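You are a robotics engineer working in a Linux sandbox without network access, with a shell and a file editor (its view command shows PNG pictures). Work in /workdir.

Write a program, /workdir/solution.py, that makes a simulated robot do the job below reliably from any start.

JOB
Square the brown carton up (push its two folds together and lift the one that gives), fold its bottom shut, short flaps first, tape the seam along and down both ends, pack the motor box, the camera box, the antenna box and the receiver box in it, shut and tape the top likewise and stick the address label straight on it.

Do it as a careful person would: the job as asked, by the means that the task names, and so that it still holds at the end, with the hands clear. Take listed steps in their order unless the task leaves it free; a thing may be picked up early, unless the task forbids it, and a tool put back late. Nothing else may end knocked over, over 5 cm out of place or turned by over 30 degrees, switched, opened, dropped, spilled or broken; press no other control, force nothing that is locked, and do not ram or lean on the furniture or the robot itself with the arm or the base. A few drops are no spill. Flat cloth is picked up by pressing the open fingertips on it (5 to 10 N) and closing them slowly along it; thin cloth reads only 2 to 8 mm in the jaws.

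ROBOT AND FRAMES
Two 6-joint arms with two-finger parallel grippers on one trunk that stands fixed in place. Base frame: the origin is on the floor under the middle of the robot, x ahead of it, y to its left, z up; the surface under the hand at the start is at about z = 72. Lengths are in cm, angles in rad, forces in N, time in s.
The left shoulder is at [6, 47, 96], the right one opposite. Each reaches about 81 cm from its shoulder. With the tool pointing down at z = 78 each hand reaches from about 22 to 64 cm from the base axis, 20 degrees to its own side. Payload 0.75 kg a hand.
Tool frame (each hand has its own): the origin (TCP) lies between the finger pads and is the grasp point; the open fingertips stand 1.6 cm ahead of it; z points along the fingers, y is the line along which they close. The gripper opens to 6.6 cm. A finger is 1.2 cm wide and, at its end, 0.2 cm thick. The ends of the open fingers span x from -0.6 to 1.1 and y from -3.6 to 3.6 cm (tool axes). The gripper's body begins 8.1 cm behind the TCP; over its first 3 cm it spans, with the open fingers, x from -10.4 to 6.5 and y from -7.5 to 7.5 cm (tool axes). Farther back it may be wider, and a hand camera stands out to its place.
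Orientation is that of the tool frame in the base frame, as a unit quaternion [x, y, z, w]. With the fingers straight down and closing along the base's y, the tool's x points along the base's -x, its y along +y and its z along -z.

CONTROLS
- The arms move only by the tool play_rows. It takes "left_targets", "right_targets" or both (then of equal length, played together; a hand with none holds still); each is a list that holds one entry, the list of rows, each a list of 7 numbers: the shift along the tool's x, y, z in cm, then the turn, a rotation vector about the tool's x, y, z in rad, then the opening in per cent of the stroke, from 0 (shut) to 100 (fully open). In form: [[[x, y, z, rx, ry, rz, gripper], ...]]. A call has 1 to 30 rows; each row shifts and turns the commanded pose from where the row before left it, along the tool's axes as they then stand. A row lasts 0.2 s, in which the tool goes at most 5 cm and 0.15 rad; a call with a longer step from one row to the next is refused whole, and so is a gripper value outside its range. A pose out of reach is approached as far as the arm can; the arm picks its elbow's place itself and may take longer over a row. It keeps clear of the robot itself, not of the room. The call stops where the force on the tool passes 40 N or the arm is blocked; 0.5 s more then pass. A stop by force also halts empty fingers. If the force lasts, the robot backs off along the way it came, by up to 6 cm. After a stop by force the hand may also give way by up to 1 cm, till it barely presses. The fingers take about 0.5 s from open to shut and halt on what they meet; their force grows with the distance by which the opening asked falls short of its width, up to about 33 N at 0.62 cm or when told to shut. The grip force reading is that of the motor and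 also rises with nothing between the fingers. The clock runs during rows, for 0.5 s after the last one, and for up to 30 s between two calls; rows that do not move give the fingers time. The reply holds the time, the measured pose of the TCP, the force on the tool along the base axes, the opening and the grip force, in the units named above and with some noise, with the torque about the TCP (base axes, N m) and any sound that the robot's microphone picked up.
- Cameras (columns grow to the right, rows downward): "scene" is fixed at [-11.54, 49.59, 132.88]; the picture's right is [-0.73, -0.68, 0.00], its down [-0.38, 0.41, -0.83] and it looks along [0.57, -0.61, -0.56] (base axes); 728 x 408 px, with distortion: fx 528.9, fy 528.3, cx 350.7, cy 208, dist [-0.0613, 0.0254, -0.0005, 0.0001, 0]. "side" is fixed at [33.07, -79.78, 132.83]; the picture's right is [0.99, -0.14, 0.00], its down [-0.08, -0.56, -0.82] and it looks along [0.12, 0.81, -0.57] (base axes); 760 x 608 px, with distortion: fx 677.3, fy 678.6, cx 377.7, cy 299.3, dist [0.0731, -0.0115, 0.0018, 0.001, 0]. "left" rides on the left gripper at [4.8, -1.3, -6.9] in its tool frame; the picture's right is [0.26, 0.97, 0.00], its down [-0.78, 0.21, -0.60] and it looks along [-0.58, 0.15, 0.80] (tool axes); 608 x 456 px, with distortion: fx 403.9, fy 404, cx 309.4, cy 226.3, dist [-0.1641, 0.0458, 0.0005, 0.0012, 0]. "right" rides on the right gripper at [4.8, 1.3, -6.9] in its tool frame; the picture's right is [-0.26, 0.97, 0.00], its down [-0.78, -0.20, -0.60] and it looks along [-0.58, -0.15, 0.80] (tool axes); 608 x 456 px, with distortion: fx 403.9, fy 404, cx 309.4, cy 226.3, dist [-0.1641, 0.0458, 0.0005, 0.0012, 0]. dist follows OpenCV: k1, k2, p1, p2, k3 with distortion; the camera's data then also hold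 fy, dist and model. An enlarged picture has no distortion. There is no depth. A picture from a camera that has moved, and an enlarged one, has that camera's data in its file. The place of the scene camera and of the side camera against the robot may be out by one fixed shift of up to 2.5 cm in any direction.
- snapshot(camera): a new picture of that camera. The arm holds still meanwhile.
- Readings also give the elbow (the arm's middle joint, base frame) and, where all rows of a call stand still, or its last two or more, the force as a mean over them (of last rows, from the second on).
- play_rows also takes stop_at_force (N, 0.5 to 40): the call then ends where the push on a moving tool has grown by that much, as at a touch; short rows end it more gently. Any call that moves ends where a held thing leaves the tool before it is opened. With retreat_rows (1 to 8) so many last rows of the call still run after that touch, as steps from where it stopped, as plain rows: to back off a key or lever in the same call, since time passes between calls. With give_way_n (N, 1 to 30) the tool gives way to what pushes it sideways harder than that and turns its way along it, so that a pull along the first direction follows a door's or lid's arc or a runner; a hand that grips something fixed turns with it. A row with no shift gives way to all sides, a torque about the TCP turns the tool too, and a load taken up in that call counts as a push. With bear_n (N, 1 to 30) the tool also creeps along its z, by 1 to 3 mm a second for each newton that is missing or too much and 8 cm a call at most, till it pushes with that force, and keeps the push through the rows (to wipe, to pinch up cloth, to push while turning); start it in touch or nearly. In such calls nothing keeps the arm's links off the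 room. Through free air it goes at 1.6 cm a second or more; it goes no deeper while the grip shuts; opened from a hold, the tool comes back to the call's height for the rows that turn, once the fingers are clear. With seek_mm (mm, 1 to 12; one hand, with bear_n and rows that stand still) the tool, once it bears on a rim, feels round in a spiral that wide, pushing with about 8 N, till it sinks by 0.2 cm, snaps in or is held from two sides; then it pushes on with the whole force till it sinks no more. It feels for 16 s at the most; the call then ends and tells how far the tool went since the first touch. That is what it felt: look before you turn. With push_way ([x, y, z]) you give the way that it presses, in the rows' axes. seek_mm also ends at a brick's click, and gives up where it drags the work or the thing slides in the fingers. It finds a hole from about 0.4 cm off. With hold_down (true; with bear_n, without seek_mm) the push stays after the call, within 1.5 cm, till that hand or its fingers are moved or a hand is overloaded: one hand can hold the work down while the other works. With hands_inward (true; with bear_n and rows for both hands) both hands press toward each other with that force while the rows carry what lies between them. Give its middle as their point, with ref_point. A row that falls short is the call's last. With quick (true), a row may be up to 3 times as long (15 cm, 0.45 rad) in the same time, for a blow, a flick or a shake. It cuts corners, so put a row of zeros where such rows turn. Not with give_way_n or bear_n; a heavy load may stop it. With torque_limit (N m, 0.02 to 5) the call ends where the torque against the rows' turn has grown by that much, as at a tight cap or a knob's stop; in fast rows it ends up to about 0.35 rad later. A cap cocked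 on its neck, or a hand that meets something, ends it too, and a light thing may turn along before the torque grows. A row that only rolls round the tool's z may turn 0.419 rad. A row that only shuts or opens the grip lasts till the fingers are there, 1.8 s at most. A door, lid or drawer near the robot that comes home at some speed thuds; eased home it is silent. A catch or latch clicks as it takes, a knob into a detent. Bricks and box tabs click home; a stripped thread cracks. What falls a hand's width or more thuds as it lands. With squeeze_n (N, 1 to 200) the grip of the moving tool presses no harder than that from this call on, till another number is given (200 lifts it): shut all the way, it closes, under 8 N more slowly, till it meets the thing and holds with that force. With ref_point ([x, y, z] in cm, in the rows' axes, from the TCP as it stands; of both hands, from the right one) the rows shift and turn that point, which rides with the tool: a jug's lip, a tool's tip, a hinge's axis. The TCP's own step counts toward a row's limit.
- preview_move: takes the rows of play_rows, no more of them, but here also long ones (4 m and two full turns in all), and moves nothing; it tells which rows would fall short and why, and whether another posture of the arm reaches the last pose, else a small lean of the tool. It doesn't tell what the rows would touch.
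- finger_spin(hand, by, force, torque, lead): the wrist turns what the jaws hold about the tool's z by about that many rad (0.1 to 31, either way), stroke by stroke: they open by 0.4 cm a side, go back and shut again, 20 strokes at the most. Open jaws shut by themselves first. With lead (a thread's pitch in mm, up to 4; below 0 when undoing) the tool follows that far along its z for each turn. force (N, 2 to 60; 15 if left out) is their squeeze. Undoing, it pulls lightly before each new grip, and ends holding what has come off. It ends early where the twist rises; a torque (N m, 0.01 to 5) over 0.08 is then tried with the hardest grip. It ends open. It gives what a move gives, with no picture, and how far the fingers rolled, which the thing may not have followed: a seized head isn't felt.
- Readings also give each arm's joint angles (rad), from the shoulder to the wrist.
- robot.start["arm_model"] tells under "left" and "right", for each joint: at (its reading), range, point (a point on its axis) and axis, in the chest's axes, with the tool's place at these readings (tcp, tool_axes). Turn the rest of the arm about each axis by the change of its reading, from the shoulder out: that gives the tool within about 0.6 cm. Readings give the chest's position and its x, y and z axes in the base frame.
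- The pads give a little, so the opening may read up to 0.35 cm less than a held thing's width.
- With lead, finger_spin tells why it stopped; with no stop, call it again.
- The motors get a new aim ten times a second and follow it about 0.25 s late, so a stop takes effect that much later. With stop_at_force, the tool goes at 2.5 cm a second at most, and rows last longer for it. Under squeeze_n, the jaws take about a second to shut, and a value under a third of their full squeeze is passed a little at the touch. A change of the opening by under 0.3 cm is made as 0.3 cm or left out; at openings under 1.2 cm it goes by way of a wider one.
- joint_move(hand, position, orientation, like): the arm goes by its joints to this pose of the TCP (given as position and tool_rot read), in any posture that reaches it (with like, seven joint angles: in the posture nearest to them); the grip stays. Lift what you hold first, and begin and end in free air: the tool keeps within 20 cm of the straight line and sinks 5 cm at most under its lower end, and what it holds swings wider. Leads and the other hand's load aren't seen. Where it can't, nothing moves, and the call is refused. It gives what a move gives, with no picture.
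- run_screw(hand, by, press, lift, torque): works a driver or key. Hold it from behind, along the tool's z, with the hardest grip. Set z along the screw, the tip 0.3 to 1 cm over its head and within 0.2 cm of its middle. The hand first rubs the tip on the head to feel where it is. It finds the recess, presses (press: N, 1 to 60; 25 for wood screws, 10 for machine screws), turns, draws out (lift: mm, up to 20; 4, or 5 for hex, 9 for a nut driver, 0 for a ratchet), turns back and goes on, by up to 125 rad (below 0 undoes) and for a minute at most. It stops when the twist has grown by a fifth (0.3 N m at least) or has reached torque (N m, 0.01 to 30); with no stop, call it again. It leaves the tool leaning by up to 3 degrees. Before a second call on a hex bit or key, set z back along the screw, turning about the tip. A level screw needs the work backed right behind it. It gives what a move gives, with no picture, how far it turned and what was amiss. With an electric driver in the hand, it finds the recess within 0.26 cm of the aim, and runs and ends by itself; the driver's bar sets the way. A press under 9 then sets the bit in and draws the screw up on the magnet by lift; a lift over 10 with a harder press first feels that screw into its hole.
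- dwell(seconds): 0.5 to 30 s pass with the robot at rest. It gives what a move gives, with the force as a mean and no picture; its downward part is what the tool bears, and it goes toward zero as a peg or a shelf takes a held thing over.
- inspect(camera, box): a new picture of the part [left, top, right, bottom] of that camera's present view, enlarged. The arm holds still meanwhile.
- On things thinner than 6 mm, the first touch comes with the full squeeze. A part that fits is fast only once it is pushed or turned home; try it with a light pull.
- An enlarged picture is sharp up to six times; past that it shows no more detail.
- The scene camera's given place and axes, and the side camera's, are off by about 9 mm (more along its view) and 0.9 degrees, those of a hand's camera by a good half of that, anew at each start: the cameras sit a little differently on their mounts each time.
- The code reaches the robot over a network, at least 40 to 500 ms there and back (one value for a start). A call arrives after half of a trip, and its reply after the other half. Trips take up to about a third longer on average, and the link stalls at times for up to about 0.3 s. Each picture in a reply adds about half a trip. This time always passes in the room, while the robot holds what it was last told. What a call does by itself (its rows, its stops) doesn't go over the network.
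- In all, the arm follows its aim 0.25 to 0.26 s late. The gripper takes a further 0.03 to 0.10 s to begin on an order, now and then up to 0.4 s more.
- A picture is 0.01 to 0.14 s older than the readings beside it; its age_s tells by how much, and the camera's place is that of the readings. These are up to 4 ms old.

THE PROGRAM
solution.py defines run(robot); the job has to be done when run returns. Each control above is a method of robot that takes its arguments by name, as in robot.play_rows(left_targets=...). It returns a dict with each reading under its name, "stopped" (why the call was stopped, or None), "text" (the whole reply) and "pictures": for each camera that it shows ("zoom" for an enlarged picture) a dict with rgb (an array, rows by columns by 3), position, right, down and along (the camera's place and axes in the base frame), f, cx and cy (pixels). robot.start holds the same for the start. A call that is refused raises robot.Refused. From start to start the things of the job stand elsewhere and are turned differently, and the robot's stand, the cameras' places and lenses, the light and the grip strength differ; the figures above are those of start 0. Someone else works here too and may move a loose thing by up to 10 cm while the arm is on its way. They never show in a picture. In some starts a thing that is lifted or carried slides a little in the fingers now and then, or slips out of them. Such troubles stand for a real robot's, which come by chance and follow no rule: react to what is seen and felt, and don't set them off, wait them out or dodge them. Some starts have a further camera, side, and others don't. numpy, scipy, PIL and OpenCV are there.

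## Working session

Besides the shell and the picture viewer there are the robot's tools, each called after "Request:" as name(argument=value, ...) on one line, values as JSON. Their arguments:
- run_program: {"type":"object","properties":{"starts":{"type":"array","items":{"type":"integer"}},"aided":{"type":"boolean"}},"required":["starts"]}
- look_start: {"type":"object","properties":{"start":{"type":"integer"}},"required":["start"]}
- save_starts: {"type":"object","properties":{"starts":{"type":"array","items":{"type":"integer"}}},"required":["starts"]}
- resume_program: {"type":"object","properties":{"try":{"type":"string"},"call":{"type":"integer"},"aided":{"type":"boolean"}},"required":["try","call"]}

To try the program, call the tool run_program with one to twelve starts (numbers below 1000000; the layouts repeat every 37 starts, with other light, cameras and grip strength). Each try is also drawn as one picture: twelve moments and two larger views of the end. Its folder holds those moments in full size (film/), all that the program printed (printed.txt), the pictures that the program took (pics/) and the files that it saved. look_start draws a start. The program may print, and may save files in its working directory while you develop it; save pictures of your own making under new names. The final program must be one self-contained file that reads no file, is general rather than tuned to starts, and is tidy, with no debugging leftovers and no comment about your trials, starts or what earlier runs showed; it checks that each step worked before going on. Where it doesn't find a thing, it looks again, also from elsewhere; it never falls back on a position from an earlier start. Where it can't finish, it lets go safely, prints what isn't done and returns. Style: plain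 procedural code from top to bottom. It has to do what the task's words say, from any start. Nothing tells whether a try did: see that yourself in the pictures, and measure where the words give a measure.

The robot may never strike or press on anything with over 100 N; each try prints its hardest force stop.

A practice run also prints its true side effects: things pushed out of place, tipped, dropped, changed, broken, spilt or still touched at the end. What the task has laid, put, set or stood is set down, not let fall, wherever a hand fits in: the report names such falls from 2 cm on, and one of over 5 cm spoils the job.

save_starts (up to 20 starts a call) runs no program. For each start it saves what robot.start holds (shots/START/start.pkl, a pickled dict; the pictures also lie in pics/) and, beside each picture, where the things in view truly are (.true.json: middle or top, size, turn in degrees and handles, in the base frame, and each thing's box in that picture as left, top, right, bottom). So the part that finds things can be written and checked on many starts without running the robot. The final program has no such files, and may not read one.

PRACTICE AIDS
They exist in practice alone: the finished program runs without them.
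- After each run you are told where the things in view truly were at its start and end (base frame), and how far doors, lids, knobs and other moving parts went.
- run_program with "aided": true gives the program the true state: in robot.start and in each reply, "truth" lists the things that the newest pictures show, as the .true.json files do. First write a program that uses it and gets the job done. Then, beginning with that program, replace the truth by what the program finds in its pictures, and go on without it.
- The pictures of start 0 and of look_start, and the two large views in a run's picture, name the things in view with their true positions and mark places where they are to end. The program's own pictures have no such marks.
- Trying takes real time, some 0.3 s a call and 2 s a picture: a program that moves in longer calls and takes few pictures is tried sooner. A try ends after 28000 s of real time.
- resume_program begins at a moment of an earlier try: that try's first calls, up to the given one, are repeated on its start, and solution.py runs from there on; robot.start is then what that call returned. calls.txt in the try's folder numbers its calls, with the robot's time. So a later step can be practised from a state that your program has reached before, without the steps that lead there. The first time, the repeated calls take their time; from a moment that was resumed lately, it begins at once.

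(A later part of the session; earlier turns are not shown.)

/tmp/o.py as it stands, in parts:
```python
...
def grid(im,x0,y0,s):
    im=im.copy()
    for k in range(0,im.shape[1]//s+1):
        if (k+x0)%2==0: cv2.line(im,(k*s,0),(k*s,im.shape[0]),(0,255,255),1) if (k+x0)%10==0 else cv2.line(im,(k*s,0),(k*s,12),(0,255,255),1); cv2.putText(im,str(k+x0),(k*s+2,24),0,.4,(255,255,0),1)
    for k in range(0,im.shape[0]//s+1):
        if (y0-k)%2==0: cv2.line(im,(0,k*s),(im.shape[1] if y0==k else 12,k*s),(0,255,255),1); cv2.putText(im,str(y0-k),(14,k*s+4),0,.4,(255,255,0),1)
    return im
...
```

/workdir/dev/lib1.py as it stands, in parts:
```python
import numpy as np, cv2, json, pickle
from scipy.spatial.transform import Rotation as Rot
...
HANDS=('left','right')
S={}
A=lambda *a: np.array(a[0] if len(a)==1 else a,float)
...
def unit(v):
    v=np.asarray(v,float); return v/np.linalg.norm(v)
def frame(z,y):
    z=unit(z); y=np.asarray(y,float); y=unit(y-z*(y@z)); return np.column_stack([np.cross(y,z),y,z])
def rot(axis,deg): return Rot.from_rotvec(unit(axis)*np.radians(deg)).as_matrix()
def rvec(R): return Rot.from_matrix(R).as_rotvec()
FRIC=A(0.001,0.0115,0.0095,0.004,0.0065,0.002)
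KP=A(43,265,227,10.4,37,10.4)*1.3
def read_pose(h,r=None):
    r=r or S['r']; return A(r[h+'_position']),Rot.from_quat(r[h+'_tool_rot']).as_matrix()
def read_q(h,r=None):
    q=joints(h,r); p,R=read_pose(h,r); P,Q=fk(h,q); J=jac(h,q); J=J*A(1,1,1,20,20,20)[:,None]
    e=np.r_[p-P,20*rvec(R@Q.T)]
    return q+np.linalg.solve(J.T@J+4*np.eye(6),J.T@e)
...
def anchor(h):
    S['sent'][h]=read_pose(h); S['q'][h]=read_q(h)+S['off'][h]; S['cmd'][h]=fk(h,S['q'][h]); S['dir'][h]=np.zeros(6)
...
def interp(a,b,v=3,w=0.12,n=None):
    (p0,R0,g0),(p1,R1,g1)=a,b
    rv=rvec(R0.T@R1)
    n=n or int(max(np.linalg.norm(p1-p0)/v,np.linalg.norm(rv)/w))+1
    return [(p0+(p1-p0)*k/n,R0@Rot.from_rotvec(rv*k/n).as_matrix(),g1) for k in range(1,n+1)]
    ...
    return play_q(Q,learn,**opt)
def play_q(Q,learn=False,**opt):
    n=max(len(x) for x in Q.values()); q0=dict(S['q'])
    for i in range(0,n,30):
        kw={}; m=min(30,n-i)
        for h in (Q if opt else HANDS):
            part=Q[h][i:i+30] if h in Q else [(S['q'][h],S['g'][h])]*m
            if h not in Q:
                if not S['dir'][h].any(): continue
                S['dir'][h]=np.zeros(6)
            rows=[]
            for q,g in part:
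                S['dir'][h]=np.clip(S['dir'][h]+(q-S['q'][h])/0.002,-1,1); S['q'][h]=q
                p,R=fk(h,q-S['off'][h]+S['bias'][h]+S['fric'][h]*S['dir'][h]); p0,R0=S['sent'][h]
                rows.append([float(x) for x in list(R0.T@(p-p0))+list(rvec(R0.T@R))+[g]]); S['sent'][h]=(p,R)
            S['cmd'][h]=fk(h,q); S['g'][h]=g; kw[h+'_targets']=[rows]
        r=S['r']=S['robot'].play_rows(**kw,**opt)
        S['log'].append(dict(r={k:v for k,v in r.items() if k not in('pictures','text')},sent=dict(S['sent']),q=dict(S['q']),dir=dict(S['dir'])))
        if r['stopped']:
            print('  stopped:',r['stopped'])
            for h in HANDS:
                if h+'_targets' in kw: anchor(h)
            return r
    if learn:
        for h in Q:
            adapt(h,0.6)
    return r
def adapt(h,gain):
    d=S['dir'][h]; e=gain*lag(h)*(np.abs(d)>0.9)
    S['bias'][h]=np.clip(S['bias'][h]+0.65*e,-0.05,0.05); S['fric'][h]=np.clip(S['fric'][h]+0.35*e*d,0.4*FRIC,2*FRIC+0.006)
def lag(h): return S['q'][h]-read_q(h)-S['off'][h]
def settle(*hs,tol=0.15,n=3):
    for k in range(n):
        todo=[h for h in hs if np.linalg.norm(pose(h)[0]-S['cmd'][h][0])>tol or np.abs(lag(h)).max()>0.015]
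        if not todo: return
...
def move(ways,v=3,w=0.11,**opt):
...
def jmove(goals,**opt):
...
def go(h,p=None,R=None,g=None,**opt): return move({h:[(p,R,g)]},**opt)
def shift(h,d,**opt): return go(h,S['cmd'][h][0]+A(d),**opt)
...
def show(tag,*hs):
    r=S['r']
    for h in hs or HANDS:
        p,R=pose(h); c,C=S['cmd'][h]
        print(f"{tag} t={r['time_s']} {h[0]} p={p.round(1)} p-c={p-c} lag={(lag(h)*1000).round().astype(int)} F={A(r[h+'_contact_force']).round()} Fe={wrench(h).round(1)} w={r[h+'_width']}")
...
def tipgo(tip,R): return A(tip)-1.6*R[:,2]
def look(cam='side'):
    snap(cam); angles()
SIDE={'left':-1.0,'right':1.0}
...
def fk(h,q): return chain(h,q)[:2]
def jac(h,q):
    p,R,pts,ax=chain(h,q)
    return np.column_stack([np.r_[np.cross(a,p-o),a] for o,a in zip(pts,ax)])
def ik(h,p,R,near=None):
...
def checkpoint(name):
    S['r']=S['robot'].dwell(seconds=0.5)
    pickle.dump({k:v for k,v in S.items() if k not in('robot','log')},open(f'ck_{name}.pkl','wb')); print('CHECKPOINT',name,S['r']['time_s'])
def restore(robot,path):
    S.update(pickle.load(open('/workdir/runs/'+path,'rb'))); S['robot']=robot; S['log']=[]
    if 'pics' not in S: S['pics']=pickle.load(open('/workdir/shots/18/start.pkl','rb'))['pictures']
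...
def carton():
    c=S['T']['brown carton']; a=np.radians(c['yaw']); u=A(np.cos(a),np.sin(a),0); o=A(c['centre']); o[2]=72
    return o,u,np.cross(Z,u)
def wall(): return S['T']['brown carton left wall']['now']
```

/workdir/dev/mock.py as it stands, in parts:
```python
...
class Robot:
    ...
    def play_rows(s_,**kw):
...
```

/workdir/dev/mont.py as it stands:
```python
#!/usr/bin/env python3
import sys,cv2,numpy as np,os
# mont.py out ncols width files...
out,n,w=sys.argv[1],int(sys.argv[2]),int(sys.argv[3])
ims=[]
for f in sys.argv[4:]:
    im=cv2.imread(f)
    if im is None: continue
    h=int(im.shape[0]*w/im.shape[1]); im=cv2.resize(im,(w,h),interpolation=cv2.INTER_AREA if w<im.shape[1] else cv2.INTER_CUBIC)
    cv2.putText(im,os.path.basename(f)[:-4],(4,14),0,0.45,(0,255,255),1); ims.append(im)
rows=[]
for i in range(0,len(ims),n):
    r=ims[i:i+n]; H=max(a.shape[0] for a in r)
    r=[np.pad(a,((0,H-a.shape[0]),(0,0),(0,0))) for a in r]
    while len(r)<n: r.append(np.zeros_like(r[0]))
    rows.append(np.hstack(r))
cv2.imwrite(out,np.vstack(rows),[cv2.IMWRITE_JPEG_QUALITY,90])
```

Request:
resume_program(try="020_start18", call=22, aided=true)

```text
start 18: the program ran to its end; ended at 133 s after 11 calls; force stops 0; side effects: ct carton left is still touched; picture: runs/021_start18/film.png
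truly, at the start (base frame, cm): brown carton middle [41.5, -1.5, 72.2], turned -90.0 degrees; motor box middle [36.5, 33.3, 74.0], turned 87.0 degrees; brown carton inside top [37.0, -1.5, 79.8], turned -90.0 degrees; camera box middle [29.5, 20.0, 73.8], turned -96.0 degrees; antenna box middle [44.6, 27.9, 73.4], turned 112.0 degrees; receiver box middle [38.5, 18.8, 73.2], turned -4.0 degrees; address label middle [51.8, 27.0, 79.5], turned -90.0 degrees; brown carton left bottom flap middle [33.0, 2.0, 72.8], turned to 0.0 degrees (shut 90.0, open 0.0); label feeder middle [55.6, 27.0, 75.7], turned -90.0 degrees; brown carton front bottom flap middle [32.6, -1.5, 72.2], turned to 0.0 degrees (shut 90.0, open 0.0); brown carton left wall middle [41.5, 2.0, 72.8], turned to 2.0 degrees (shut 90.0, open 0.0); brown carton back bottom flap middle [32.6, -16.5, 73.1], turned to 0.0 degrees (shut 90.0, open 0.0); brown carton back wall middle [41.5, -16.5, 73.1], turned to 178.0 degrees (shut 90.0, open 0.0); brown carton left top flap middle [50.0, 2.0, 72.8], turned to 0.0 degrees (shut 90.0, open 0.0); brown carton front top flap middle [50.4, -1.5, 72.2], turned to 0.0 degrees (shut 90.0, open 0.0); brown carton back top flap middle [50.4, -16.5, 73.1], turned to 0.0 degrees (shut 90.0, open 0.0)
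truly, at the end (base frame, cm): brown carton middle [40.9, -2.0, 72.3], turned -101.0 degrees; motor box middle [36.5, 33.3, 74.0], turned 87.0 degrees; brown carton inside top [36.5, -1.2, 79.9], turned -101.0 degrees; camera box middle [29.5, 20.0, 73.8], turned -96.0 degrees; antenna box middle [44.6, 27.9, 73.4], turned 112.0 degrees; receiver box middle [38.5, 18.8, 73.2], turned -4.0 degrees; address label middle [51.8, 27.0, 79.5], turned -90.0 degrees; brown carton left wall middle [41.8, 2.9, 77.1], turned to 36.0 degrees (shut 90.0, open 0.0); brown carton left top flap middle [50.2, 1.3, 77.1], turned to 0.0 degrees (shut 90.0, open 0.0); brown carton left bottom flap middle [33.5, 4.6, 77.1], turned to 0.0 degrees (shut 90.0, open 0.0); brown carton right wall middle [37.6, -18.9, 76.6], turned to 36.0 degrees (shut 90.0, open 0.0); brown carton right top flap middle [45.9, -20.5, 76.6], turned to -0.1 degrees (shut 90.0, open 0.0); brown carton back wall middle [38.6, -14.0, 81.4], turned to 144.0 degrees (shut 90.0, open 0.0); brown carton front bottom flap middle [32.2, -0.3, 72.3], turned to 1.0 degrees (shut 90.0, open 0.0); brown carton back top flap middle [47.3, -15.6, 81.4], turned to 0.0 degrees (shut 90.0, open 0.0); brown carton right bottom flap middle [29.3, -17.3, 76.6], turned to -0.0 degrees (shut 90.0, open 0.0)
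truly, parts that move: brown carton left bottom flap turns from 90 (shut) to 0 (open) degrees: 0 at the start, 0 to 0 on the way, 0 at the end; brown carton front bottom flap turns from 90 (shut) to 0 (open) degrees: 0 at the start, 0 to 1 on the way, 1 at the end; brown carton left wall turns from 90 (shut) to 0 (open) degrees: 2 at the start, 2 to 88.5 on the way, 36 at the end; brown carton back bottom flap turns from 90 (shut) to 0 (open) degrees: 0 at the start, 0 to 0 on the way, 0 at the end; brown carton back wall turns from 90 (shut) to 0 (open) degrees: 178 at the start, 91.5 to 178 on the way, 144 at the end; brown carton left top flap turns from 90 (shut) to 0 (open) degrees: 0 at the start, 0 to 0 on the way, 0 at the end; brown carton front top flap turns from 90 (shut) to 0 (open) degrees: 0 at the start, 0 to 0 on the way, 0 at the end; brown carton back top flap turns from 90 (shut) to 0 (open) degrees: 0 at the start, 0 to 0 on the way, 0 at the end
held t=62.4 r p=[ 43.7 -13.9  88.8] p-c=[ 0.98 -1.15  0.34] lag=[27  7  4 17 -8 -5] F=[-3. -6.  5.] Fe=[-1.3 -5.3  6.5] w=5.3
   carton [42.3, -1.2, 72.3] -97.0 1 Bb=0 Bt=0 BW=91.6 Fb=0 Ft=0 Lb=0 Lt=0 LW=88.4 Rb=-0 Rt=-0.1 RW=88.4
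held t=95.2 r p=[ 43.7 -13.9  88.8] p-c=[ 1.05 -1.15  0.34] lag=[27  5  7 17 -9 -8] F=[-1. -6.  5.] Fe=[-1.4 -5.5  6.8] w=5.3
   carton [42.4, -1.2, 72.3] -97.0 1 Bb=0 Bt=0 BW=91.5 Fb=0 Ft=0 Lb=0 Lt=0 LW=88.5 Rb=-0 Rt=-0.1 RW=88.5
   carton [40.9, -1.8, 72.2] -101.0 0 Bb=0 Bt=0 BW=144 Fb=1 Ft=0 Lb=0 Lt=0 LW=36 Rb=-0 Rt=-0.1 RW=36
   carton [40.9, -2.0, 72.3] -101.0 0 Bb=0 Bt=0 BW=144 Fb=1 Ft=0 Lb=0 Lt=0 LW=36 Rb=-0 Rt=-0.1 RW=36
```

```bash
cd /workdir; python3 - <<'E'
s=open('dev/lib1.py').read()
old=s[s.index("def play_q("):s.index("def adapt(")]
new='''def play_q(Q,learn=False,**opt):
    n=max(len(x) for x in Q.values()); i=0; again=0
    while i<n:
        kw={}; m=min(30,n-i)
        for h in (Q if opt else HANDS):
            part=Q[h][i:i+30] if h in Q else [(S['q'][h],S['g'][h])]*m
            if h not in Q:
                if not S['dir'][h].any(): continue
                S['dir'][h]=np.zeros(6)
            rows=[]
            for q,g in part:
                S['dir'][h]=np.clip(S['dir'][h]+(q-S['q'][h])/0.002,-1,1); S['q'][h]=q
                p,R=fk(h,q-S['off'][h]+S['bias'][h]+S['fric'][h]*S['dir'][h]); p0,R0=S['sent'][h]
                d=R0.T@(p-p0); r=rvec(R0.T@R); k=min(1,4.9/max(np.linalg.norm(d),1e-6),0.148/max(np.linalg.norm(r),1e-6))
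                rows.append([float(x) for x in list(k*d)+list(k*r)+[g]]); S['sent'][h]=(p0+R0@d*k,R0@Rot.from_rotvec(k*r).as_matrix())
            S['cmd'][h]=fk(h,q); S['g'][h]=g; kw[h+'_targets']=[rows]
        r=S['r']=S['robot'].play_rows(**kw,**opt)
        S['log'].append(dict(r={k:v for k,v in r.items() if k not in('pictures','text')},sent=dict(S['sent']),q=dict(S['q']),dir=dict(S['dir'])))
        if r['stopped']:
            print('  stopped:',r['stopped'])
            for h in HANDS:
                if h+'_targets' in kw:
                    if h in Q: anchor(h)
                    else: S['sent'][h]=read_pose(h)
            if 'held thing' in r['stopped'] and again<4:
                again+=1; i+=int(re.search(r'row (\\d+)',r['stopped'])[1])-1; continue
            return r
        i+=m
    if learn:
        for h in Q:
            adapt(h,0.6)
    return r
'''
s=s.replace(old,new).replace("import numpy as np, cv2, json, pickle","import numpy as np, cv2, json, pickle, re")
open('dev/lib1.py','w').write(s)
E
cat > dev/e13.py <<'E'
def main(robot):
    restore(robot,'020_start18/ck_rest.pkl')
    o,u,v=carton(); th=wall()
    t=np.radians(28); RR=frame(-u*np.sin(t)-Z*np.cos(t),-u); w=3.6; g=w/6.6*100
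    tcp=lambda tip: tip-1.6*RR[:,2]+w/2*RR[:,1]
    def arc(x,out=0,down=1.0):
        x=np.radians(x); return tcp(o+11*u+0.4*Z+14.9*(np.cos(x)*u+np.sin(x)*Z)+out*u-down*Z)
    jmove({'right':(arc(th,2.5)+5*Z,RR,g)},learn=True); go('right',arc(th,2,0.7),learn=True); show('pre','right'); look()
    last=th
    for x in (60,88):
        move({'right':[(arc(y,-0.8,0.7),None,None) for y in np.linspace(last,x,5)[1:]]},v=1); last=x; show('th%d'%x,'right'); look()
    go('right',arc(88,-0.8,2.4),v=0.5); show('press','right'); look()
    checkpoint('sq')
    shift('left',-6*u+14*Z); look()
    for x in (105,120,135,150):
        move({'right':[(arc(y,np.interp(y,[88,120],[-0.8,1]),np.interp(y,[88,120,150],[2.4,1.8,1.2])),None,None) for y in np.linspace(last,x,5)[1:]]},v=1); last=x; show('th%d'%x,'right'); look()
    checkpoint('over')
    for x in (120,90):
        move({'right':[(arc(y,1+(150-y)/30,1.2-(150-y)/40),None,None) for y in np.linspace(last,x,5)[1:]]},v=1); last=x; show('th%d'%x,'right'); look()
    shift('right',5*u+2*Z,v=1); look(); shift('right',5*u+4*Z); look()
    checkpoint('free')
E
dev/b dev/lib1.py dev/e13.py; python3 dev/mock.py 18 020_start18/ck_rest.pkl| grep -i -E "mock|error|unreach"
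```

```text
00:40:07
MOCK OK 14 calls 65.1 s
```

Request:
resume_program(try="020_start18", call=26, aided=true)

```text
start 18: the program ran to its end; ended at 79 s after 30 calls; force stops 1, the hardest at 40 N; side effects: none; picture: runs/022_start18/film.png
truly, at the start (base frame, cm): brown carton middle [41.5, -1.5, 72.2], turned -90.0 degrees; motor box middle [36.5, 33.3, 74.0], turned 87.0 degrees; brown carton inside top [37.0, -1.5, 79.8], turned -90.0 degrees; camera box middle [29.5, 20.0, 73.8], turned -96.0 degrees; antenna box middle [44.6, 27.9, 73.4], turned 112.0 degrees; receiver box middle [38.5, 18.8, 73.2], turned -4.0 degrees; address label middle [51.8, 27.0, 79.5], turned -90.0 degrees; brown carton left bottom flap middle [33.0, 2.0, 72.8], turned to 0.0 degrees (shut 90.0, open 0.0); label feeder middle [55.6, 27.0, 75.7], turned -90.0 degrees; brown carton front bottom flap middle [32.6, -1.5, 72.2], turned to 0.0 degrees (shut 90.0, open 0.0); brown carton left wall middle [41.5, 2.0, 72.8], turned to 2.0 degrees (shut 90.0, open 0.0); brown carton back bottom flap middle [32.6, -16.5, 73.1], turned to 0.0 degrees (shut 90.0, open 0.0); brown carton back wall middle [41.5, -16.5, 73.1], turned to 178.0 degrees (shut 90.0, open 0.0); brown carton left top flap middle [50.0, 2.0, 72.8], turned to 0.0 degrees (shut 90.0, open 0.0); brown carton front top flap middle [50.4, -1.5, 72.2], turned to 0.0 degrees (shut 90.0, open 0.0); brown carton back top flap middle [50.4, -16.5, 73.1], turned to 0.0 degrees (shut 90.0, open 0.0)
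truly, at the end (base frame, cm): brown carton middle [41.6, -4.7, 72.2], turned -97.0 degrees; motor box middle [36.5, 33.3, 74.0], turned 87.0 degrees; camera box middle [29.5, 20.0, 73.8], turned -96.0 degrees; antenna box middle [44.6, 27.9, 73.4], turned 112.0 degrees; receiver box middle [38.5, 18.8, 73.2], turned -4.0 degrees; address label middle [51.8, 27.0, 79.5], turned -90.0 degrees; brown carton left wall middle [43.0, 6.2, 79.9], turned to 87.9 degrees (shut 90.0, open 0.0); brown carton left top flap middle [51.4, 5.1, 79.9], turned to 0.0 degrees (shut 90.0, open 0.0); brown carton left bottom flap middle [34.6, 7.2, 79.9], turned to 0.0 degrees (shut 90.0, open 0.0); brown carton right wall middle [40.2, -16.0, 79.9], turned to 87.9 degrees (shut 90.0, open 0.0); label feeder middle [55.6, 27.0, 75.7], turned -90.0 degrees; brown carton right bottom flap middle [31.8, -15.0, 79.8], turned to -0.0 degrees (shut 90.0, open 0.0); brown carton right top flap middle [48.7, -17.1, 79.8], turned to -0.1 degrees (shut 90.0, open 0.0); brown carton back wall middle [41.6, -5.2, 87.5], turned to 92.1 degrees (shut 90.0, open 0.0); brown carton back top flap middle [50.4, -6.3, 87.5], turned to 0.0 degrees (shut 90.0, open 0.0); brown carton back bottom flap middle [32.8, -4.1, 87.5], turned to 0.0 degrees (shut 90.0, open 0.0)
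truly, parts that move: brown carton left bottom flap turns from 90 (shut) to 0 (open) degrees: 0 at the start, 0 to 0 on the way, 0 at the end; brown carton front bottom flap turns from 90 (shut) to 0 (open) degrees: 0 at the start, 0 to 0.5 on the way, 0.4 at the end; brown carton left wall turns from 90 (shut) to 0 (open) degrees: 2 at the start, 2 to 135 on the way, 87.9 at the end; brown carton back bottom flap turns from 90 (shut) to 0 (open) degrees: 0 at the start, 0 to 0 on the way, 0 at the end; brown carton back wall turns from 90 (shut) to 0 (open) degrees: 178 at the start, 45 to 178 on the way, 92.1 at the end; brown carton left top flap turns from 90 (shut) to 0 (open) degrees: 0 at the start, 0 to 0 on the way, 0 at the end; brown carton front top flap turns from 90 (shut) to 0 (open) degrees: 0 at the start, 0 to 0.2 on the way, 0.2 at the end; brown carton back top flap turns from 90 (shut) to 0 (open) degrees: 0 at the start, 0 to 0 on the way, 0 at the end
0 0 Bb=0 Bt=0 BW=122.7 Fb=0.5 Ft=0 Lb=0 Lt=0 LW=57.3 Rb=-0 Rt=-0.1 RW=57.3
th88 t=49.1 r p=[ 41.  -12.1  89.7] p-c=[ 0.59 -0.4   0.84] lag=[ 14  16   3   2  -3 -12] F=[-10.  -9.   9.] Fe=[-1.3 -3.6  5.8] w=3.56
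   carton [42.4, -1.2, 72.3] -97.0 1 Bb=0 Bt=0 BW=91.6 Fb=0.5 Ft=0.1 Lb=0 Lt=0 LW=88.4 Rb=-0 Rt=-0.1 RW=88.4
press t=51.2 r p=[ 41.2 -11.4  89.7] p-c=[0.77 0.3  2.57] lag=[  7  43  14  -7  -3 -25] F=[-3. -5. 28.] Fe=[-2.7 -4.   8.5] w=3.48
   carton [42.6, -1.2, 72.3] -98.0 1 Bb=0 Bt=0 BW=88.7 Fb=0.5 Ft=0.2 Lb=0 Lt=0 LW=91.3 Rb=-0 Rt=-0.1 RW=91.3
CHECKPOINT sq 53.0
   carton [42.7, -1.2, 72.2] -98.0 0 Bb=0 Bt=0 BW=89 Fb=0.5 Ft=0.2 Lb=0 Lt=0 LW=91 Rb=-0 Rt=-0.1 RW=91
th105 t=57.4 r p=[41.6 -7.7 89.2] p-c=[0.83 0.66 2.25] lag=[  0  29  19  -3  10 -19] F=[-5. -4. 14.] Fe=[1.2 1.2 0.5] w=3.35
   carton [42.7, -1.2, 72.2] -98.0 0 Bb=0 Bt=0 BW=75.2 Fb=0.5 Ft=0.2 Lb=0 Lt=0 LW=104.8 Rb=-0 Rt=-0.1 RW=104.8
th120 t=59.5 r p=[41.8 -4.7 87.8] p-c=[0.68 0.86 2.08] lag=[ -6  25  20   7  15 -23] F=[-2.  0. 10.] Fe=[ 2.9  4.3 -5.9] w=3.37
   carton [41.9, -3.1, 72.2] -97.0 0 Bb=0 Bt=0 BW=55.2 Fb=0.4 Ft=0.2 Lb=0 Lt=0 LW=124.8 Rb=-0 Rt=-0.1 RW=124.8
th135 t=61.5 r p=[42.6 -2.5 85.4] p-c=[1.03 0.02 1.73] lag=[ 10  23  15  13   0 -19] F=[-11. -13.  15.] Fe=[-0.2 -1.9  1. ] w=3.55
   carton [42.5, -2.9, 72.2] -97.0 0 Bb=0 Bt=0 BW=45 Fb=0.4 Ft=0.2 Lb=0 Lt=0 LW=135 Rb=-0 Rt=-0.1 RW=135
  stopped: stopped in row 4 (right hand): the force on the tool passed its limit at 40 N (the readings are from after the stop); the commanded pose is now the measured one
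th150 t=64.0 r p=[43.9  0.1 85.5] p-c=[0. 0. 0.] lag=[0 0 0 0 0 0] F=[4. 5. 1.] Fe=[ 0.  0. -0.] w=3.56
   carton [43.9, -0.2, 72.2] -98.0 0 Bb=0 Bt=0 BW=45 Fb=0.4 Ft=0.2 Lb=0 Lt=0 LW=135 Rb=-0 Rt=-0.1 RW=135
CHECKPOINT over 65.8
th120 t=69.2 r p=[41.3 -6.7 87.4] p-c=[ 0.26 -0.08  0.26] lag=[ 4  6 -6 -9 13 12] F=[ 8. 11. -2.] Fe=[2.3 2.1 0.6] w=3.54
   carton [41.6, -4.7, 72.2] -97.0 0 Bb=0 Bt=0 BW=56.2 Fb=0.4 Ft=0.2 Lb=0 Lt=0 LW=123.8 Rb=-0 Rt=-0.1 RW=123.8
th90 t=72.9 r p=[ 40.2 -15.3  89.9] p-c=[ 0.21 -0.32 -0.  ] lag=[ 7  4 -8 -4 10  9] F=[10.  9. -3.] Fe=[2.1 0.9 0.1] w=3.59
   carton [41.6, -4.7, 72.2] -97.0 0 Bb=0 Bt=0 BW=91.4 Fb=0.4 Ft=0.2 Lb=0 Lt=0 LW=88.6 Rb=-0 Rt=-0.1 RW=88.6
   carton [41.6, -4.7, 72.2] -97.0 0 Bb=0 Bt=0 BW=92.1 Fb=0.4 Ft=0.2 Lb=0 Lt=0 LW=87.9 Rb=-0 Rt=-0.1 RW=87.9
   carton [41.6, -4.7, 72.2] -97.0 0 Bb=0 Bt=0 BW=92.1 Fb=0.4 Ft=0.2 Lb=0 Lt=0 LW=87.9 Rb=-0 Rt=-0.1 RW=87.9
CHECKPOINT free 79.1
```

```bash
cd /workdir; cat > dev/kp.py <<'E'
import sys,glob,pickle; sys.path.insert(0,'/workdir/dev')
from lib1 import *
X={h:[] for h in HANDS}
for f in sys.argv[1:]:
    for e in pickle.load(open(f+'/log.pkl','rb')):
        r=e['r']
        if r['stopped']: continue
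        for h in HANDS:
            q=read_q(h,r); qs=ik(h,*e['sent'][h],q)
            if qs is None: continue
            J=jac(h,q); J[:3]/=100
            X[h].append(np.r_[qs-q,-J.T@np.r_[r[h+'_contact_force'],r[h+'_wrist_torque']]])
for h in HANDS:
    x=A(X[h]); print(h,len(x))
    for j in range(6):
        a=np.polyfit(x[:,j],x[:,6+j],1); print(j,a,np.std(x[:,6+j]-np.polyval(a,x[:,j])).round(3),x[:,j].std().round(4))
E
python3 dev/kp.py runs/01[0789]* runs/02*; grep dwell runs/022*/calls.txt
```

```text
left 78
0 [28.31  0.2 ] 1.055 0.0228
1 [120.23   0.59] 0.565 0.0089
2 [286.57  -1.41] 0.88 0.0062
3 [7.57 0.17] 0.429 0.0084
4 [77.87  0.09] 1.155 0.0049
5 [0.36 0.04] 0.088 0.0133
right 78
0 [62.09  0.16] 0.575 0.0212
1 [164.6   -0.18] 1.698 0.0165
2 [288.37   0.64] 1.464 0.0096
3 [14.1   0.49] 0.719 0.0112
4 [93.78  0.  ] 1.466 0.0071
5 [ 2.93 -0.05] 0.078 0.0152
6 10.7 s dwell
17 21.0 s dwell
22 30.2 s dwell
26 37.5 s dwell
36 53.0 s dwell
47 65.8 s dwell
56 79.1 s dwell
```

```bash
cd /workdir; cat >> dev/kp.py <<'E'
import matplotlib; matplotlib.use('Agg'); import matplotlib.pyplot as plt
f,ax=plt.subplots(2,6,figsize=(18,6))
for i,h in enumerate(HANDS):
    x=A(X[h])
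    for j in range(6): ax[i,j].plot(x[:,j]*1000,x[:,6+j],'.'); ax[i,j].grid()
plt.tight_layout(); plt.savefig('v/a.png',dpi=80)
E
python3 dev/kp.py runs/01[0789]* runs/02* 2>&1 | tail -1
```

```text
ModuleNotFoundError: No module named 'matplotlib'
```

View /workdir/v/a.png

```text
The path /workdir/v/a.png does not exist. Please provide a valid path.
```

```bash
cd /workdir; cat > dev/plot.py <<'E'
import numpy as np,cv2
def scatter(panels,out,n=6,s=300):
    ims=[]
    for name,x,y in panels:
        im=np.full((s,s,3),255,np.uint8); x=np.asarray(x,float); y=np.asarray(y,float)
        x0,x1,y0,y1=min(x.min(),0),max(x.max(),0),min(y.min(),0),max(y.max(),0)
        f=lambda a,b:(int(10+(a-x0)/(x1-x0+1e-9)*(s-20)),int(s-10-(b-y0)/(y1-y0+1e-9)*(s-40)))
        cv2.line(im,f(x0,0),f(x1,0),(200,200,200)); cv2.line(im,f(0,y0),f(0,y1),(200,200,200))
        for a,b in zip(x,y): cv2.circle(im,f(a,b),2,(200,0,0),-1)
        cv2.putText(im,f'{name} x {x0:.3g}..{x1:.3g} y {y0:.3g}..{y1:.3g}',(3,14),0,0.4,(0,0,0)); ims.append(im)
    while len(ims)%n: ims.append(np.full((s,s,3),255,np.uint8))
    cv2.imwrite(out,np.vstack([np.hstack(ims[i:i+n]) for i in range(0,len(ims),n)]))
E
python3 - <<'E'
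s=open('/workdir/dev/kp.py').read(); s=s[:s.index('import matplotlib')]
s+='''from plot import scatter
scatter([(f'{h[0]}{j}',A(X[h])[:,j]*1000,A(X[h])[:,6+j]) for h in HANDS for j in range(6)],'v/a.jpg')
'''
open('/workdir/dev/kp.py','w').write(s)
E
python3 dev/kp.py runs/01[0789]* runs/02* >/dev/null
```

```text
(no output)
```

View /workdir/v/a.jpg

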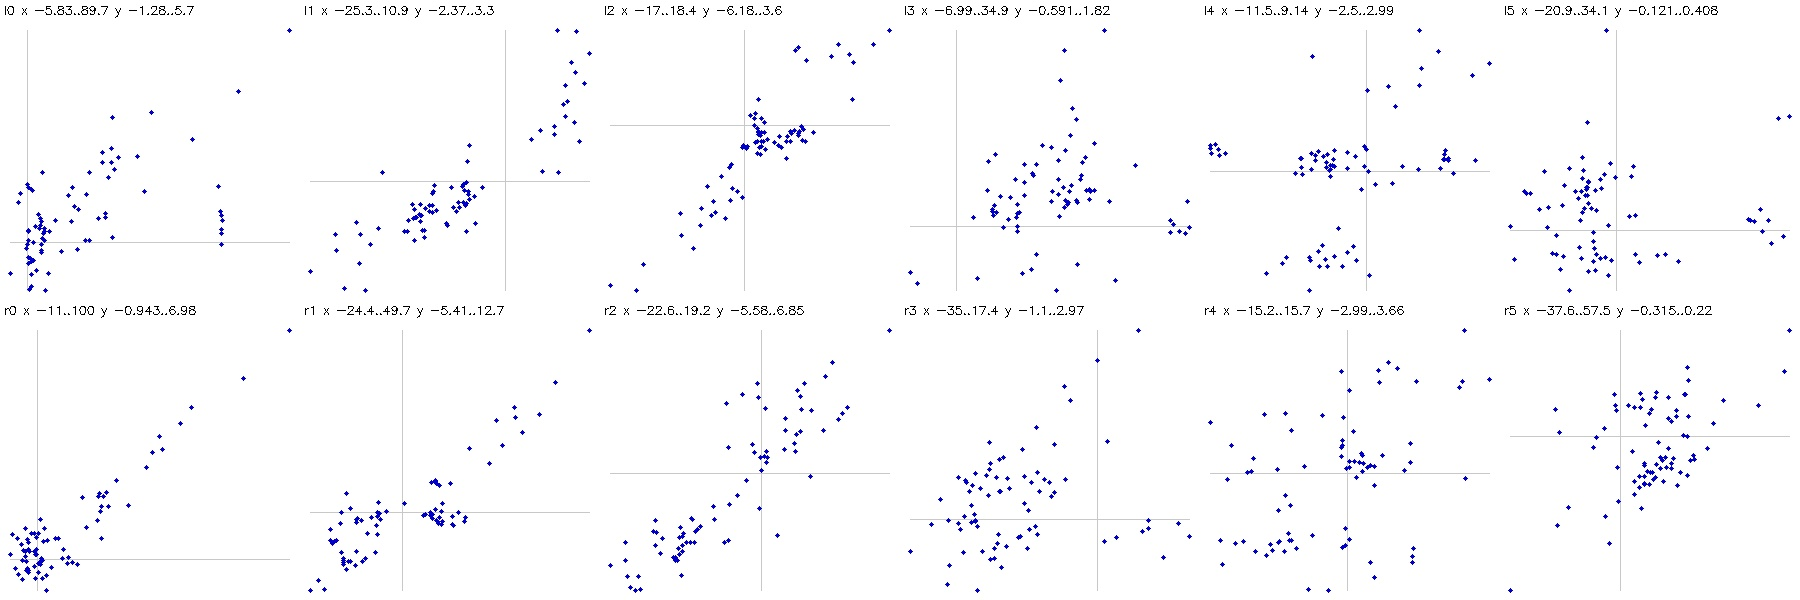

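```bash
cd /workdir; python3 - <<'E'
s=open('dev/lib1.py').read()
s=s.replace("KP=A(43,265,227,10.4,37,10.4)*1.3","KP=A(66,250,290,25,100,5)")
old=s[s.index("def play_q("):s.index("def adapt(")]
new='''def play_q(Q,learn=False,F=None,**opt):
    n=max(len(x) for x in Q.values()); i=0; again=0; F0=dict(S.setdefault('F',{h:np.zeros(3) for h in HANDS})); F={**F0,**(F or {})}
    for h in HANDS:
        if h not in Q and not opt: Q={**Q,h:[(S['q'][h],S['g'][h])]*n}; S['dir'][h]=np.zeros(6)
    while i<n:
        kw={}; m=min(30,n-i)
        for h in Q:
            rows=[]
            for j,(q,g) in enumerate(Q[h][i:i+30]):
                S['dir'][h]=np.clip(S['dir'][h]+(q-S['q'][h])/0.002,-1,1); S['q'][h]=q
                S['F'][h]=F0[h]+(A(F[h])-F0[h])*(i+j+1)/n
                p,R=fk(h,q-S['off'][h]+S['bias'][h]+S['fric'][h]*S['dir'][h]+jac(h,q)[:3].T@S['F'][h]/100/KP); p0,R0=S['sent'][h]
                d=R0.T@(p-p0); r=rvec(R0.T@R); k=min(1,4.9/max(np.linalg.norm(d),1e-6),0.148/max(np.linalg.norm(r),1e-6))
                rows.append([float(x) for x in list(k*d)+list(k*r)+[g]]); S['sent'][h]=(p0+R0@d*k,R0@Rot.from_rotvec(k*r).as_matrix())
            S['cmd'][h]=fk(h,q); S['g'][h]=g; kw[h+'_targets']=[rows]
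        r=S['r']=S['robot'].play_rows(**kw,**opt)
        S['log'].append(dict(r={k:v for k,v in r.items() if k not in('pictures','text')},sent=dict(S['sent']),q=dict(S['q']),dir=dict(S['dir'])))
        if r['stopped']:
            print('  stopped:',r['stopped'])
            for h in HANDS: anchor(h)
            if 'held thing' in r['stopped'] and again<4:
                again+=1; i+=int(re.search(r'row (\\d+)',r['stopped'])[1])-1; continue
            S['F']={h:np.zeros(3) for h in HANDS}
            return r
        i+=m
    if learn:
        for h in Q:
            adapt(h,0.6)
    return r
'''
s=s.replace(old,new)
s+='''
def truth_box():
    T=S['T']; g=lambda n:A(T['brown carton'+n]['centre'])
    return g
'''
open('dev/lib1.py','w').write(s)
E
cat > dev/e14.py <<'E'
def main(robot):
    restore(robot,'022_start18/ck_free.pkl')
    o,u,v=carton(); M=o+7.85*Z-0.2*u*0
    def hands(M,u,phi,t,gap=0,off=0.0):
        out={}
        for h in HANDS:
            s=SIDE[h]; Q=rot(u,phi); e=Q@Z; d=Q@np.cross(Z,u); a=np.radians(t)
            R=frame(-s*u*np.cos(a)-e*np.sin(a),-s*d)
            out[h]=(tipgo(M+s*(11.37+gap)*u+off*e,R),R,100)
        return out
    def run_(lst,**k): return move({h:[x[h] for x in lst] for h in HANDS},**k)
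    jmove(hands(M+10*Z,u,0,30,4),learn=True); run_([hands(M,u,0,30,1.5,1)],learn=True); settle(*HANDS); show('pre'); look()
    run_([hands(M,u,0,30,0.3,1)],v=0.5); run_([hands(M,u,0,30,0.3,1)]*4,F={'left':7*u,'right':-7*u}); show('clamp'); look()
    checkpoint('clamp')
    run_([hands(M+8*Z,u,0,30,0.3,1)],v=1.5); show('lift'); look()
    M2=A(38,-4,84.6); u2=A(0,-1,0)
    for k0,k1 in ((0,0.5),(0.5,1)):
        run_([hands((M+8*Z)*(1-k)+(M2+3.3*Z)*k,unit(u*(1-k)+u2*k),-90*k,30-40*k,0.3,1) for k in np.linspace(k0,k1,6)[1:]],v=1.5,w=0.08,F={'left':7*u2,'right':-7*u2}); show('turn'); look()
    run_([hands(M2,u2,-90,-10,0.3,1)],v=0.7); show('down'); look()
    run_([hands(M2,u2,-90,-10,0.3,1)]*3,F={h:np.zeros(3) for h in HANDS}); run_([hands(M2,u2,-90,-10,4,1),hands(M2+16*Z,u2,-90,-10,5,1)]); look()
    for n,t in S['T'].items():
        if n.startswith('brown'): print(n,t['centre'],t.get('size'),t.get('yaw'),t.get('tilt'))
    checkpoint('stood')
E
dev/b dev/lib1.py dev/e14.py; python3 dev/mock.py 18 022_start18/ck_free.pkl| grep -i -E "mock|error|unreach"
```

```text
00:42:54Traceback (most recent call last):
  File "/workdir/dev/mock.py", line 34, in <module>
    R=Robot(); runpy.run_path('/workdir/solution.py')['run'](R); print('MOCK OK',R.n,'calls',R.r['time_s'],'s')
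               ~~~~~~~~~~~~~~~~~~~~~~~~~~~~~~~~~~~~~~~~~~~~~^^^
  File "/workdir/solution.py", line 205, in run
    try: main(robot)
         ~~~~^^^^^^^
  File "/workdir/solution.py", line 242, in main
    if n.startswith('brown'): print(n,t['centre'],t.get('size'),t.get('yaw'),t.get('tilt'))
                                      ~^^^^^^^^^^
KeyError: 'centre'
```

Request:
resume_program(try="022_start18", call=56, aided=true)

```text
start 18: the program crashed; ended at 112 s after 21 calls; force stops 1, the hardest at 40 N; side effects: none; picture: runs/023_start18/film.png
truly, at the start (base frame, cm): brown carton middle [41.5, -1.5, 72.2], turned -90.0 degrees; motor box middle [36.5, 33.3, 74.0], turned 87.0 degrees; brown carton inside top [37.0, -1.5, 79.8], turned -90.0 degrees; camera box middle [29.5, 20.0, 73.8], turned -96.0 degrees; antenna box middle [44.6, 27.9, 73.4], turned 112.0 degrees; receiver box middle [38.5, 18.8, 73.2], turned -4.0 degrees; address label middle [51.8, 27.0, 79.5], turned -90.0 degrees; brown carton left bottom flap middle [33.0, 2.0, 72.8], turned to 0.0 degrees (shut 90.0, open 0.0); label feeder middle [55.6, 27.0, 75.7], turned -90.0 degrees; brown carton front bottom flap middle [32.6, -1.5, 72.2], turned to 0.0 degrees (shut 90.0, open 0.0); brown carton left wall middle [41.5, 2.0, 72.8], turned to 2.0 degrees (shut 90.0, open 0.0); brown carton back bottom flap middle [32.6, -16.5, 73.1], turned to 0.0 degrees (shut 90.0, open 0.0); brown carton back wall middle [41.5, -16.5, 73.1], turned to 178.0 degrees (shut 90.0, open 0.0); brown carton left top flap middle [50.0, 2.0, 72.8], turned to 0.0 degrees (shut 90.0, open 0.0); brown carton front top flap middle [50.4, -1.5, 72.2], turned to 0.0 degrees (shut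 90.0, open 0.0); brown carton back top flap middle [50.4, -16.5, 73.1], turned to 0.0 degrees (shut 90.0, open 0.0)
truly, at the end (base frame, cm): brown carton middle [41.4, 6.5, 72.2], turned -104.0 degrees; motor box middle [36.5, 33.3, 74.0], turned 87.0 degrees; camera box middle [29.2, 20.1, 73.8], turned -99.0 degrees; antenna box middle [44.6, 27.9, 73.4], turned 112.0 degrees; receiver box middle [38.9, 20.9, 73.2], turned -13.0 degrees; address label middle [51.8, 27.0, 79.5], turned -90.0 degrees; brown carton left bottom flap middle [34.7, 14.9, 78.4], turned to 0.0 degrees (shut 90.0, open 0.0); brown carton left wall middle [43.0, 12.8, 78.4], turned to 52.2 degrees (shut 90.0, open 0.0); brown carton back bottom flap middle [30.5, -0.2, 84.4], turned to 0.0 degrees (shut 90.0, open 0.0); brown carton back wall middle [39.1, -2.4, 84.4], turned to 127.8 degrees (shut 90.0, open 0.0); brown carton back top flap middle [47.7, -4.6, 84.4], turned to 0.0 degrees (shut 90.0, open 0.0); brown carton left top flap middle [51.2, 10.7, 78.4], turned to 0.0 degrees (shut 90.0, open 0.0); brown carton right wall middle [37.5, -8.8, 78.2], turned to 52.2 degrees (shut 90.0, open 0.0); brown carton right top flap middle [45.7, -10.9, 78.2], turned to -0.1 degrees (shut 90.0, open 0.0); brown carton right bottom flap middle [29.3, -6.7, 78.2], turned to -0.0 degrees (shut 90.0, open 0.0); brown carton front bottom flap middle [32.7, 8.6, 72.2], turned to 0.9 degrees (shut 90.0, open 0.0)
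truly, parts that move: brown carton left bottom flap turns from 90 (shut) to 0 (open) degrees: 0 at the start, 0 to 0 on the way, 0 at the end; brown carton front bottom flap turns from 90 (shut) to 0 (open) degrees: 0 at the start, 0 to 0.9 on the way, 0.9 at the end; brown carton left wall turns from 90 (shut) to 0 (open) degrees: 2 at the start, 2 to 135 on the way, 52.2 at the end; brown carton back bottom flap turns from 90 (shut) to 0 (open) degrees: 0 at the start, 0 to 0 on the way, 0 at the end; brown carton back wall turns from 90 (shut) to 0 (open) degrees: 178 at the start, 45 to 178 on the way, 127.8 at the end; brown carton left top flap turns from 90 (shut) to 0 (open) degrees: 0 at the start, 0 to 0 on the way, 0 at the end; brown carton front top flap turns from 90 (shut) to 0 (open) degrees: 0 at the start, 0 to 0.2 on the way, 0.2 at the end; brown carton back top flap turns from 90 (shut) to 0 (open) degrees: 0 at the start, 0 to 0 on the way, 0 at the end
14.   6.] Fe=[ 2.2 -2.8 -1.4] w=6.6
clamp t=91.7 r p=[ 40.2 -17.7  81.4] p-c=[ 0.19 -0.05 -0.23] lag=[  4 -10  10   8  -2   2] F=[ -7. -12.   4.] Fe=[-0.8 -1.4 -0.4] w=6.6
   carton [41.8, -4.5, 72.2] -96.0 0 Bb=0 Bt=0 BW=92.6 Fb=0.4 Ft=0.2 Lb=0 Lt=0 LW=87.4 Rb=-0 Rt=-0.1 RW=87.4
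CHECKPOINT clamp 93.5
lift t=95.7 l p=[41.3  6.4 89.6] p-c=[-1.85 -1.85 -0.01] lag=[-47  -5   2 -15  -4  -6] F=[-1.  1. -7.] Fe=[-1.2 -7.2 -1.2] w=6.6
lift t=95.7 r p=[ 39.5 -16.7  90. ] p-c=[-0.54  1.    0.31] lag=[-25   0   7  -6  -4  -5] F=[ 0. -0. -7.] Fe=[-0.4  4.6 -0.1] w=6.6
   carton [41.9, -4.2, 72.2] -96.0 0 Bb=0 Bt=0 BW=94.6 Fb=0.9 Ft=0.2 Lb=0 Lt=0 LW=85.4 Rb=-0 Rt=-0.1 RW=85.4
turn t=100.0 l p=[40.3  7.3 89.1] p-c=[-1.21 -1.48  0.3 ] lag=[-39   1   2 -19   0   3] F=[ 3. -1.  4.] Fe=[ 0.6 -8.   0.3] w=6.6
turn t=100.0 r p=[ 40.9 -17.4  91.3] p-c=[1.03 0.2  2.5 ] lag=[  4  33  29 -15 -27  70] F=[ 5. -5. 27.] Fe=[-5.1 -5.1 14.7] w=6.28
   carton [41.9, -4.2, 72.2] -97.0 0 Bb=0 Bt=0 BW=106.8 Fb=0.9 Ft=0.2 Lb=0 Lt=0 LW=73.2 Rb=-0 Rt=-0.1 RW=73.2
turn t=104.3 l p=[37.6  8.1 87.8] p-c=[-1.14 -1.13 -0.08] lag=[-33  -2   6   2   6   1] F=[  7.  -4. -11.] Fe=[ 2.1 -9.1 -2.7] w=6.6
turn t=104.3 r p=[ 37.7 -16.1  88. ] p-c=[-1.02  1.1   0.13] lag=[-28  -3  12  23  -7 -14] F=[  7.   2. -10.] Fe=[-3.   3.   2.2] w=6.58
   carton [41.1, 4.0, 73.2] -106.0 5 Bb=0 Bt=0 BW=131.7 Fb=0.9 Ft=0.2 Lb=0 Lt=0 LW=48.3 Rb=-0 Rt=-0.1 RW=48.3
down t=106.6 l p=[37.5  8.  84.8] p-c=[-1.23 -1.23  0.23] lag=[-36   5   3   0   5  -3] F=[-6.  4.  7.] Fe=[ 2.1 -9.7 -1.7] w=6.6
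down t=106.6 r p=[ 37.8 -16.1  84.7] p-c=[-0.95  1.15  0.1 ] lag=[-28  -6  19  28  -7 -19] F=[-6. -3.  8.] Fe=[-3.5  2.5  2.5] w=6.58
   carton [41.4, 6.4, 73.2] -105.0 5 Bb=0 Bt=0 BW=147.3 Fb=0.9 Ft=0.2 Lb=0 Lt=0 LW=32.7 Rb=-0 Rt=-0.1 RW=32.7
   carton [41.4, 6.5, 72.2] -104.0 0 Bb=0 Bt=0 BW=127.8 Fb=0.9 Ft=0.2 Lb=0 Lt=0 LW=52.2 Rb=-0 Rt=-0.1 RW=52.2
brown carton [41.4, 6.5, 72.2] [22.0, 10.1, 0.4] -104.0 0
Traceback (most recent call last):
  File "solution.py", line 205, in run
    try: main(robot)
         ~~~~^^^^^^^
  File "solution.py", line 242, in main
    if n.startswith('brown'): print(n,t['centre'],t.get('size'),t.get('yaw'),t.get('tilt'))
                                      ~^^^^^^^^^^
KeyError: 'centre'
```

```bash
cd /workdir; head -8 runs/023_start18/printed.txt; python3 dev/mont.py v/a.jpg 3 600 $(ls runs/023_start18/pics/*side.png | sed -n '1,6p')
```

```text
pre t=88.0 l p=[43.4  9.5 81.6] p-c=[ 0.06  0.05 -0.09] lag=[ 1 -1  0  2  3 -1] F=[-0.  0. -1.] Fe=[ 0.7 -0.6 -1.5] w=6.6
pre t=88.0 r p=[ 39.9 -18.8  81.7] p-c=[0.08 0.   0.02] lag=[  3  -4   7  11  -6 -12] F=[  8.   3. -10.] Fe=[-2.8 -2.9  3. ] w=6.6
   carton [41.6, -4.7, 72.2] -97.0 0 Bb=0 Bt=0 BW=92.1 Fb=0.4 Ft=0.2 Lb=0 Lt=0 LW=87.9 Rb=-0 Rt=-0.1 RW=87.9
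clamp t=91.7 l p=[43.3  8.  81.7] p-c=[ 0.09 -0.22  0.03] lag=[ -3  -3   4 -11   3   7] F=[-10.  14.   6.] Fe=[ 2.2 -2.8 -1.4] w=6.6
clamp t=91.7 r p=[ 40.2 -17.7  81.4] p-c=[ 0.19 -0.05 -0.23] lag=[  4 -10  10   8  -2   2] F=[ -7. -12.   4.] Fe=[-0.8 -1.4 -0.4] w=6.6
   carton [41.8, -4.5, 72.2] -96.0 0 Bb=0 Bt=0 BW=92.6 Fb=0.4 Ft=0.2 Lb=0 Lt=0 LW=87.4 Rb=-0 Rt=-0.1 RW=87.4
CHECKPOINT clamp 93.5
lift t=95.7 l p=[41.3  6.4 89.6] p-c=[-1.85 -1.85 -0.01] lag=[-47  -5   2 -15  -4  -6] F=[-1.  1. -7.] Fe=[-1.2 -7.2 -1.2] w=6.6
```

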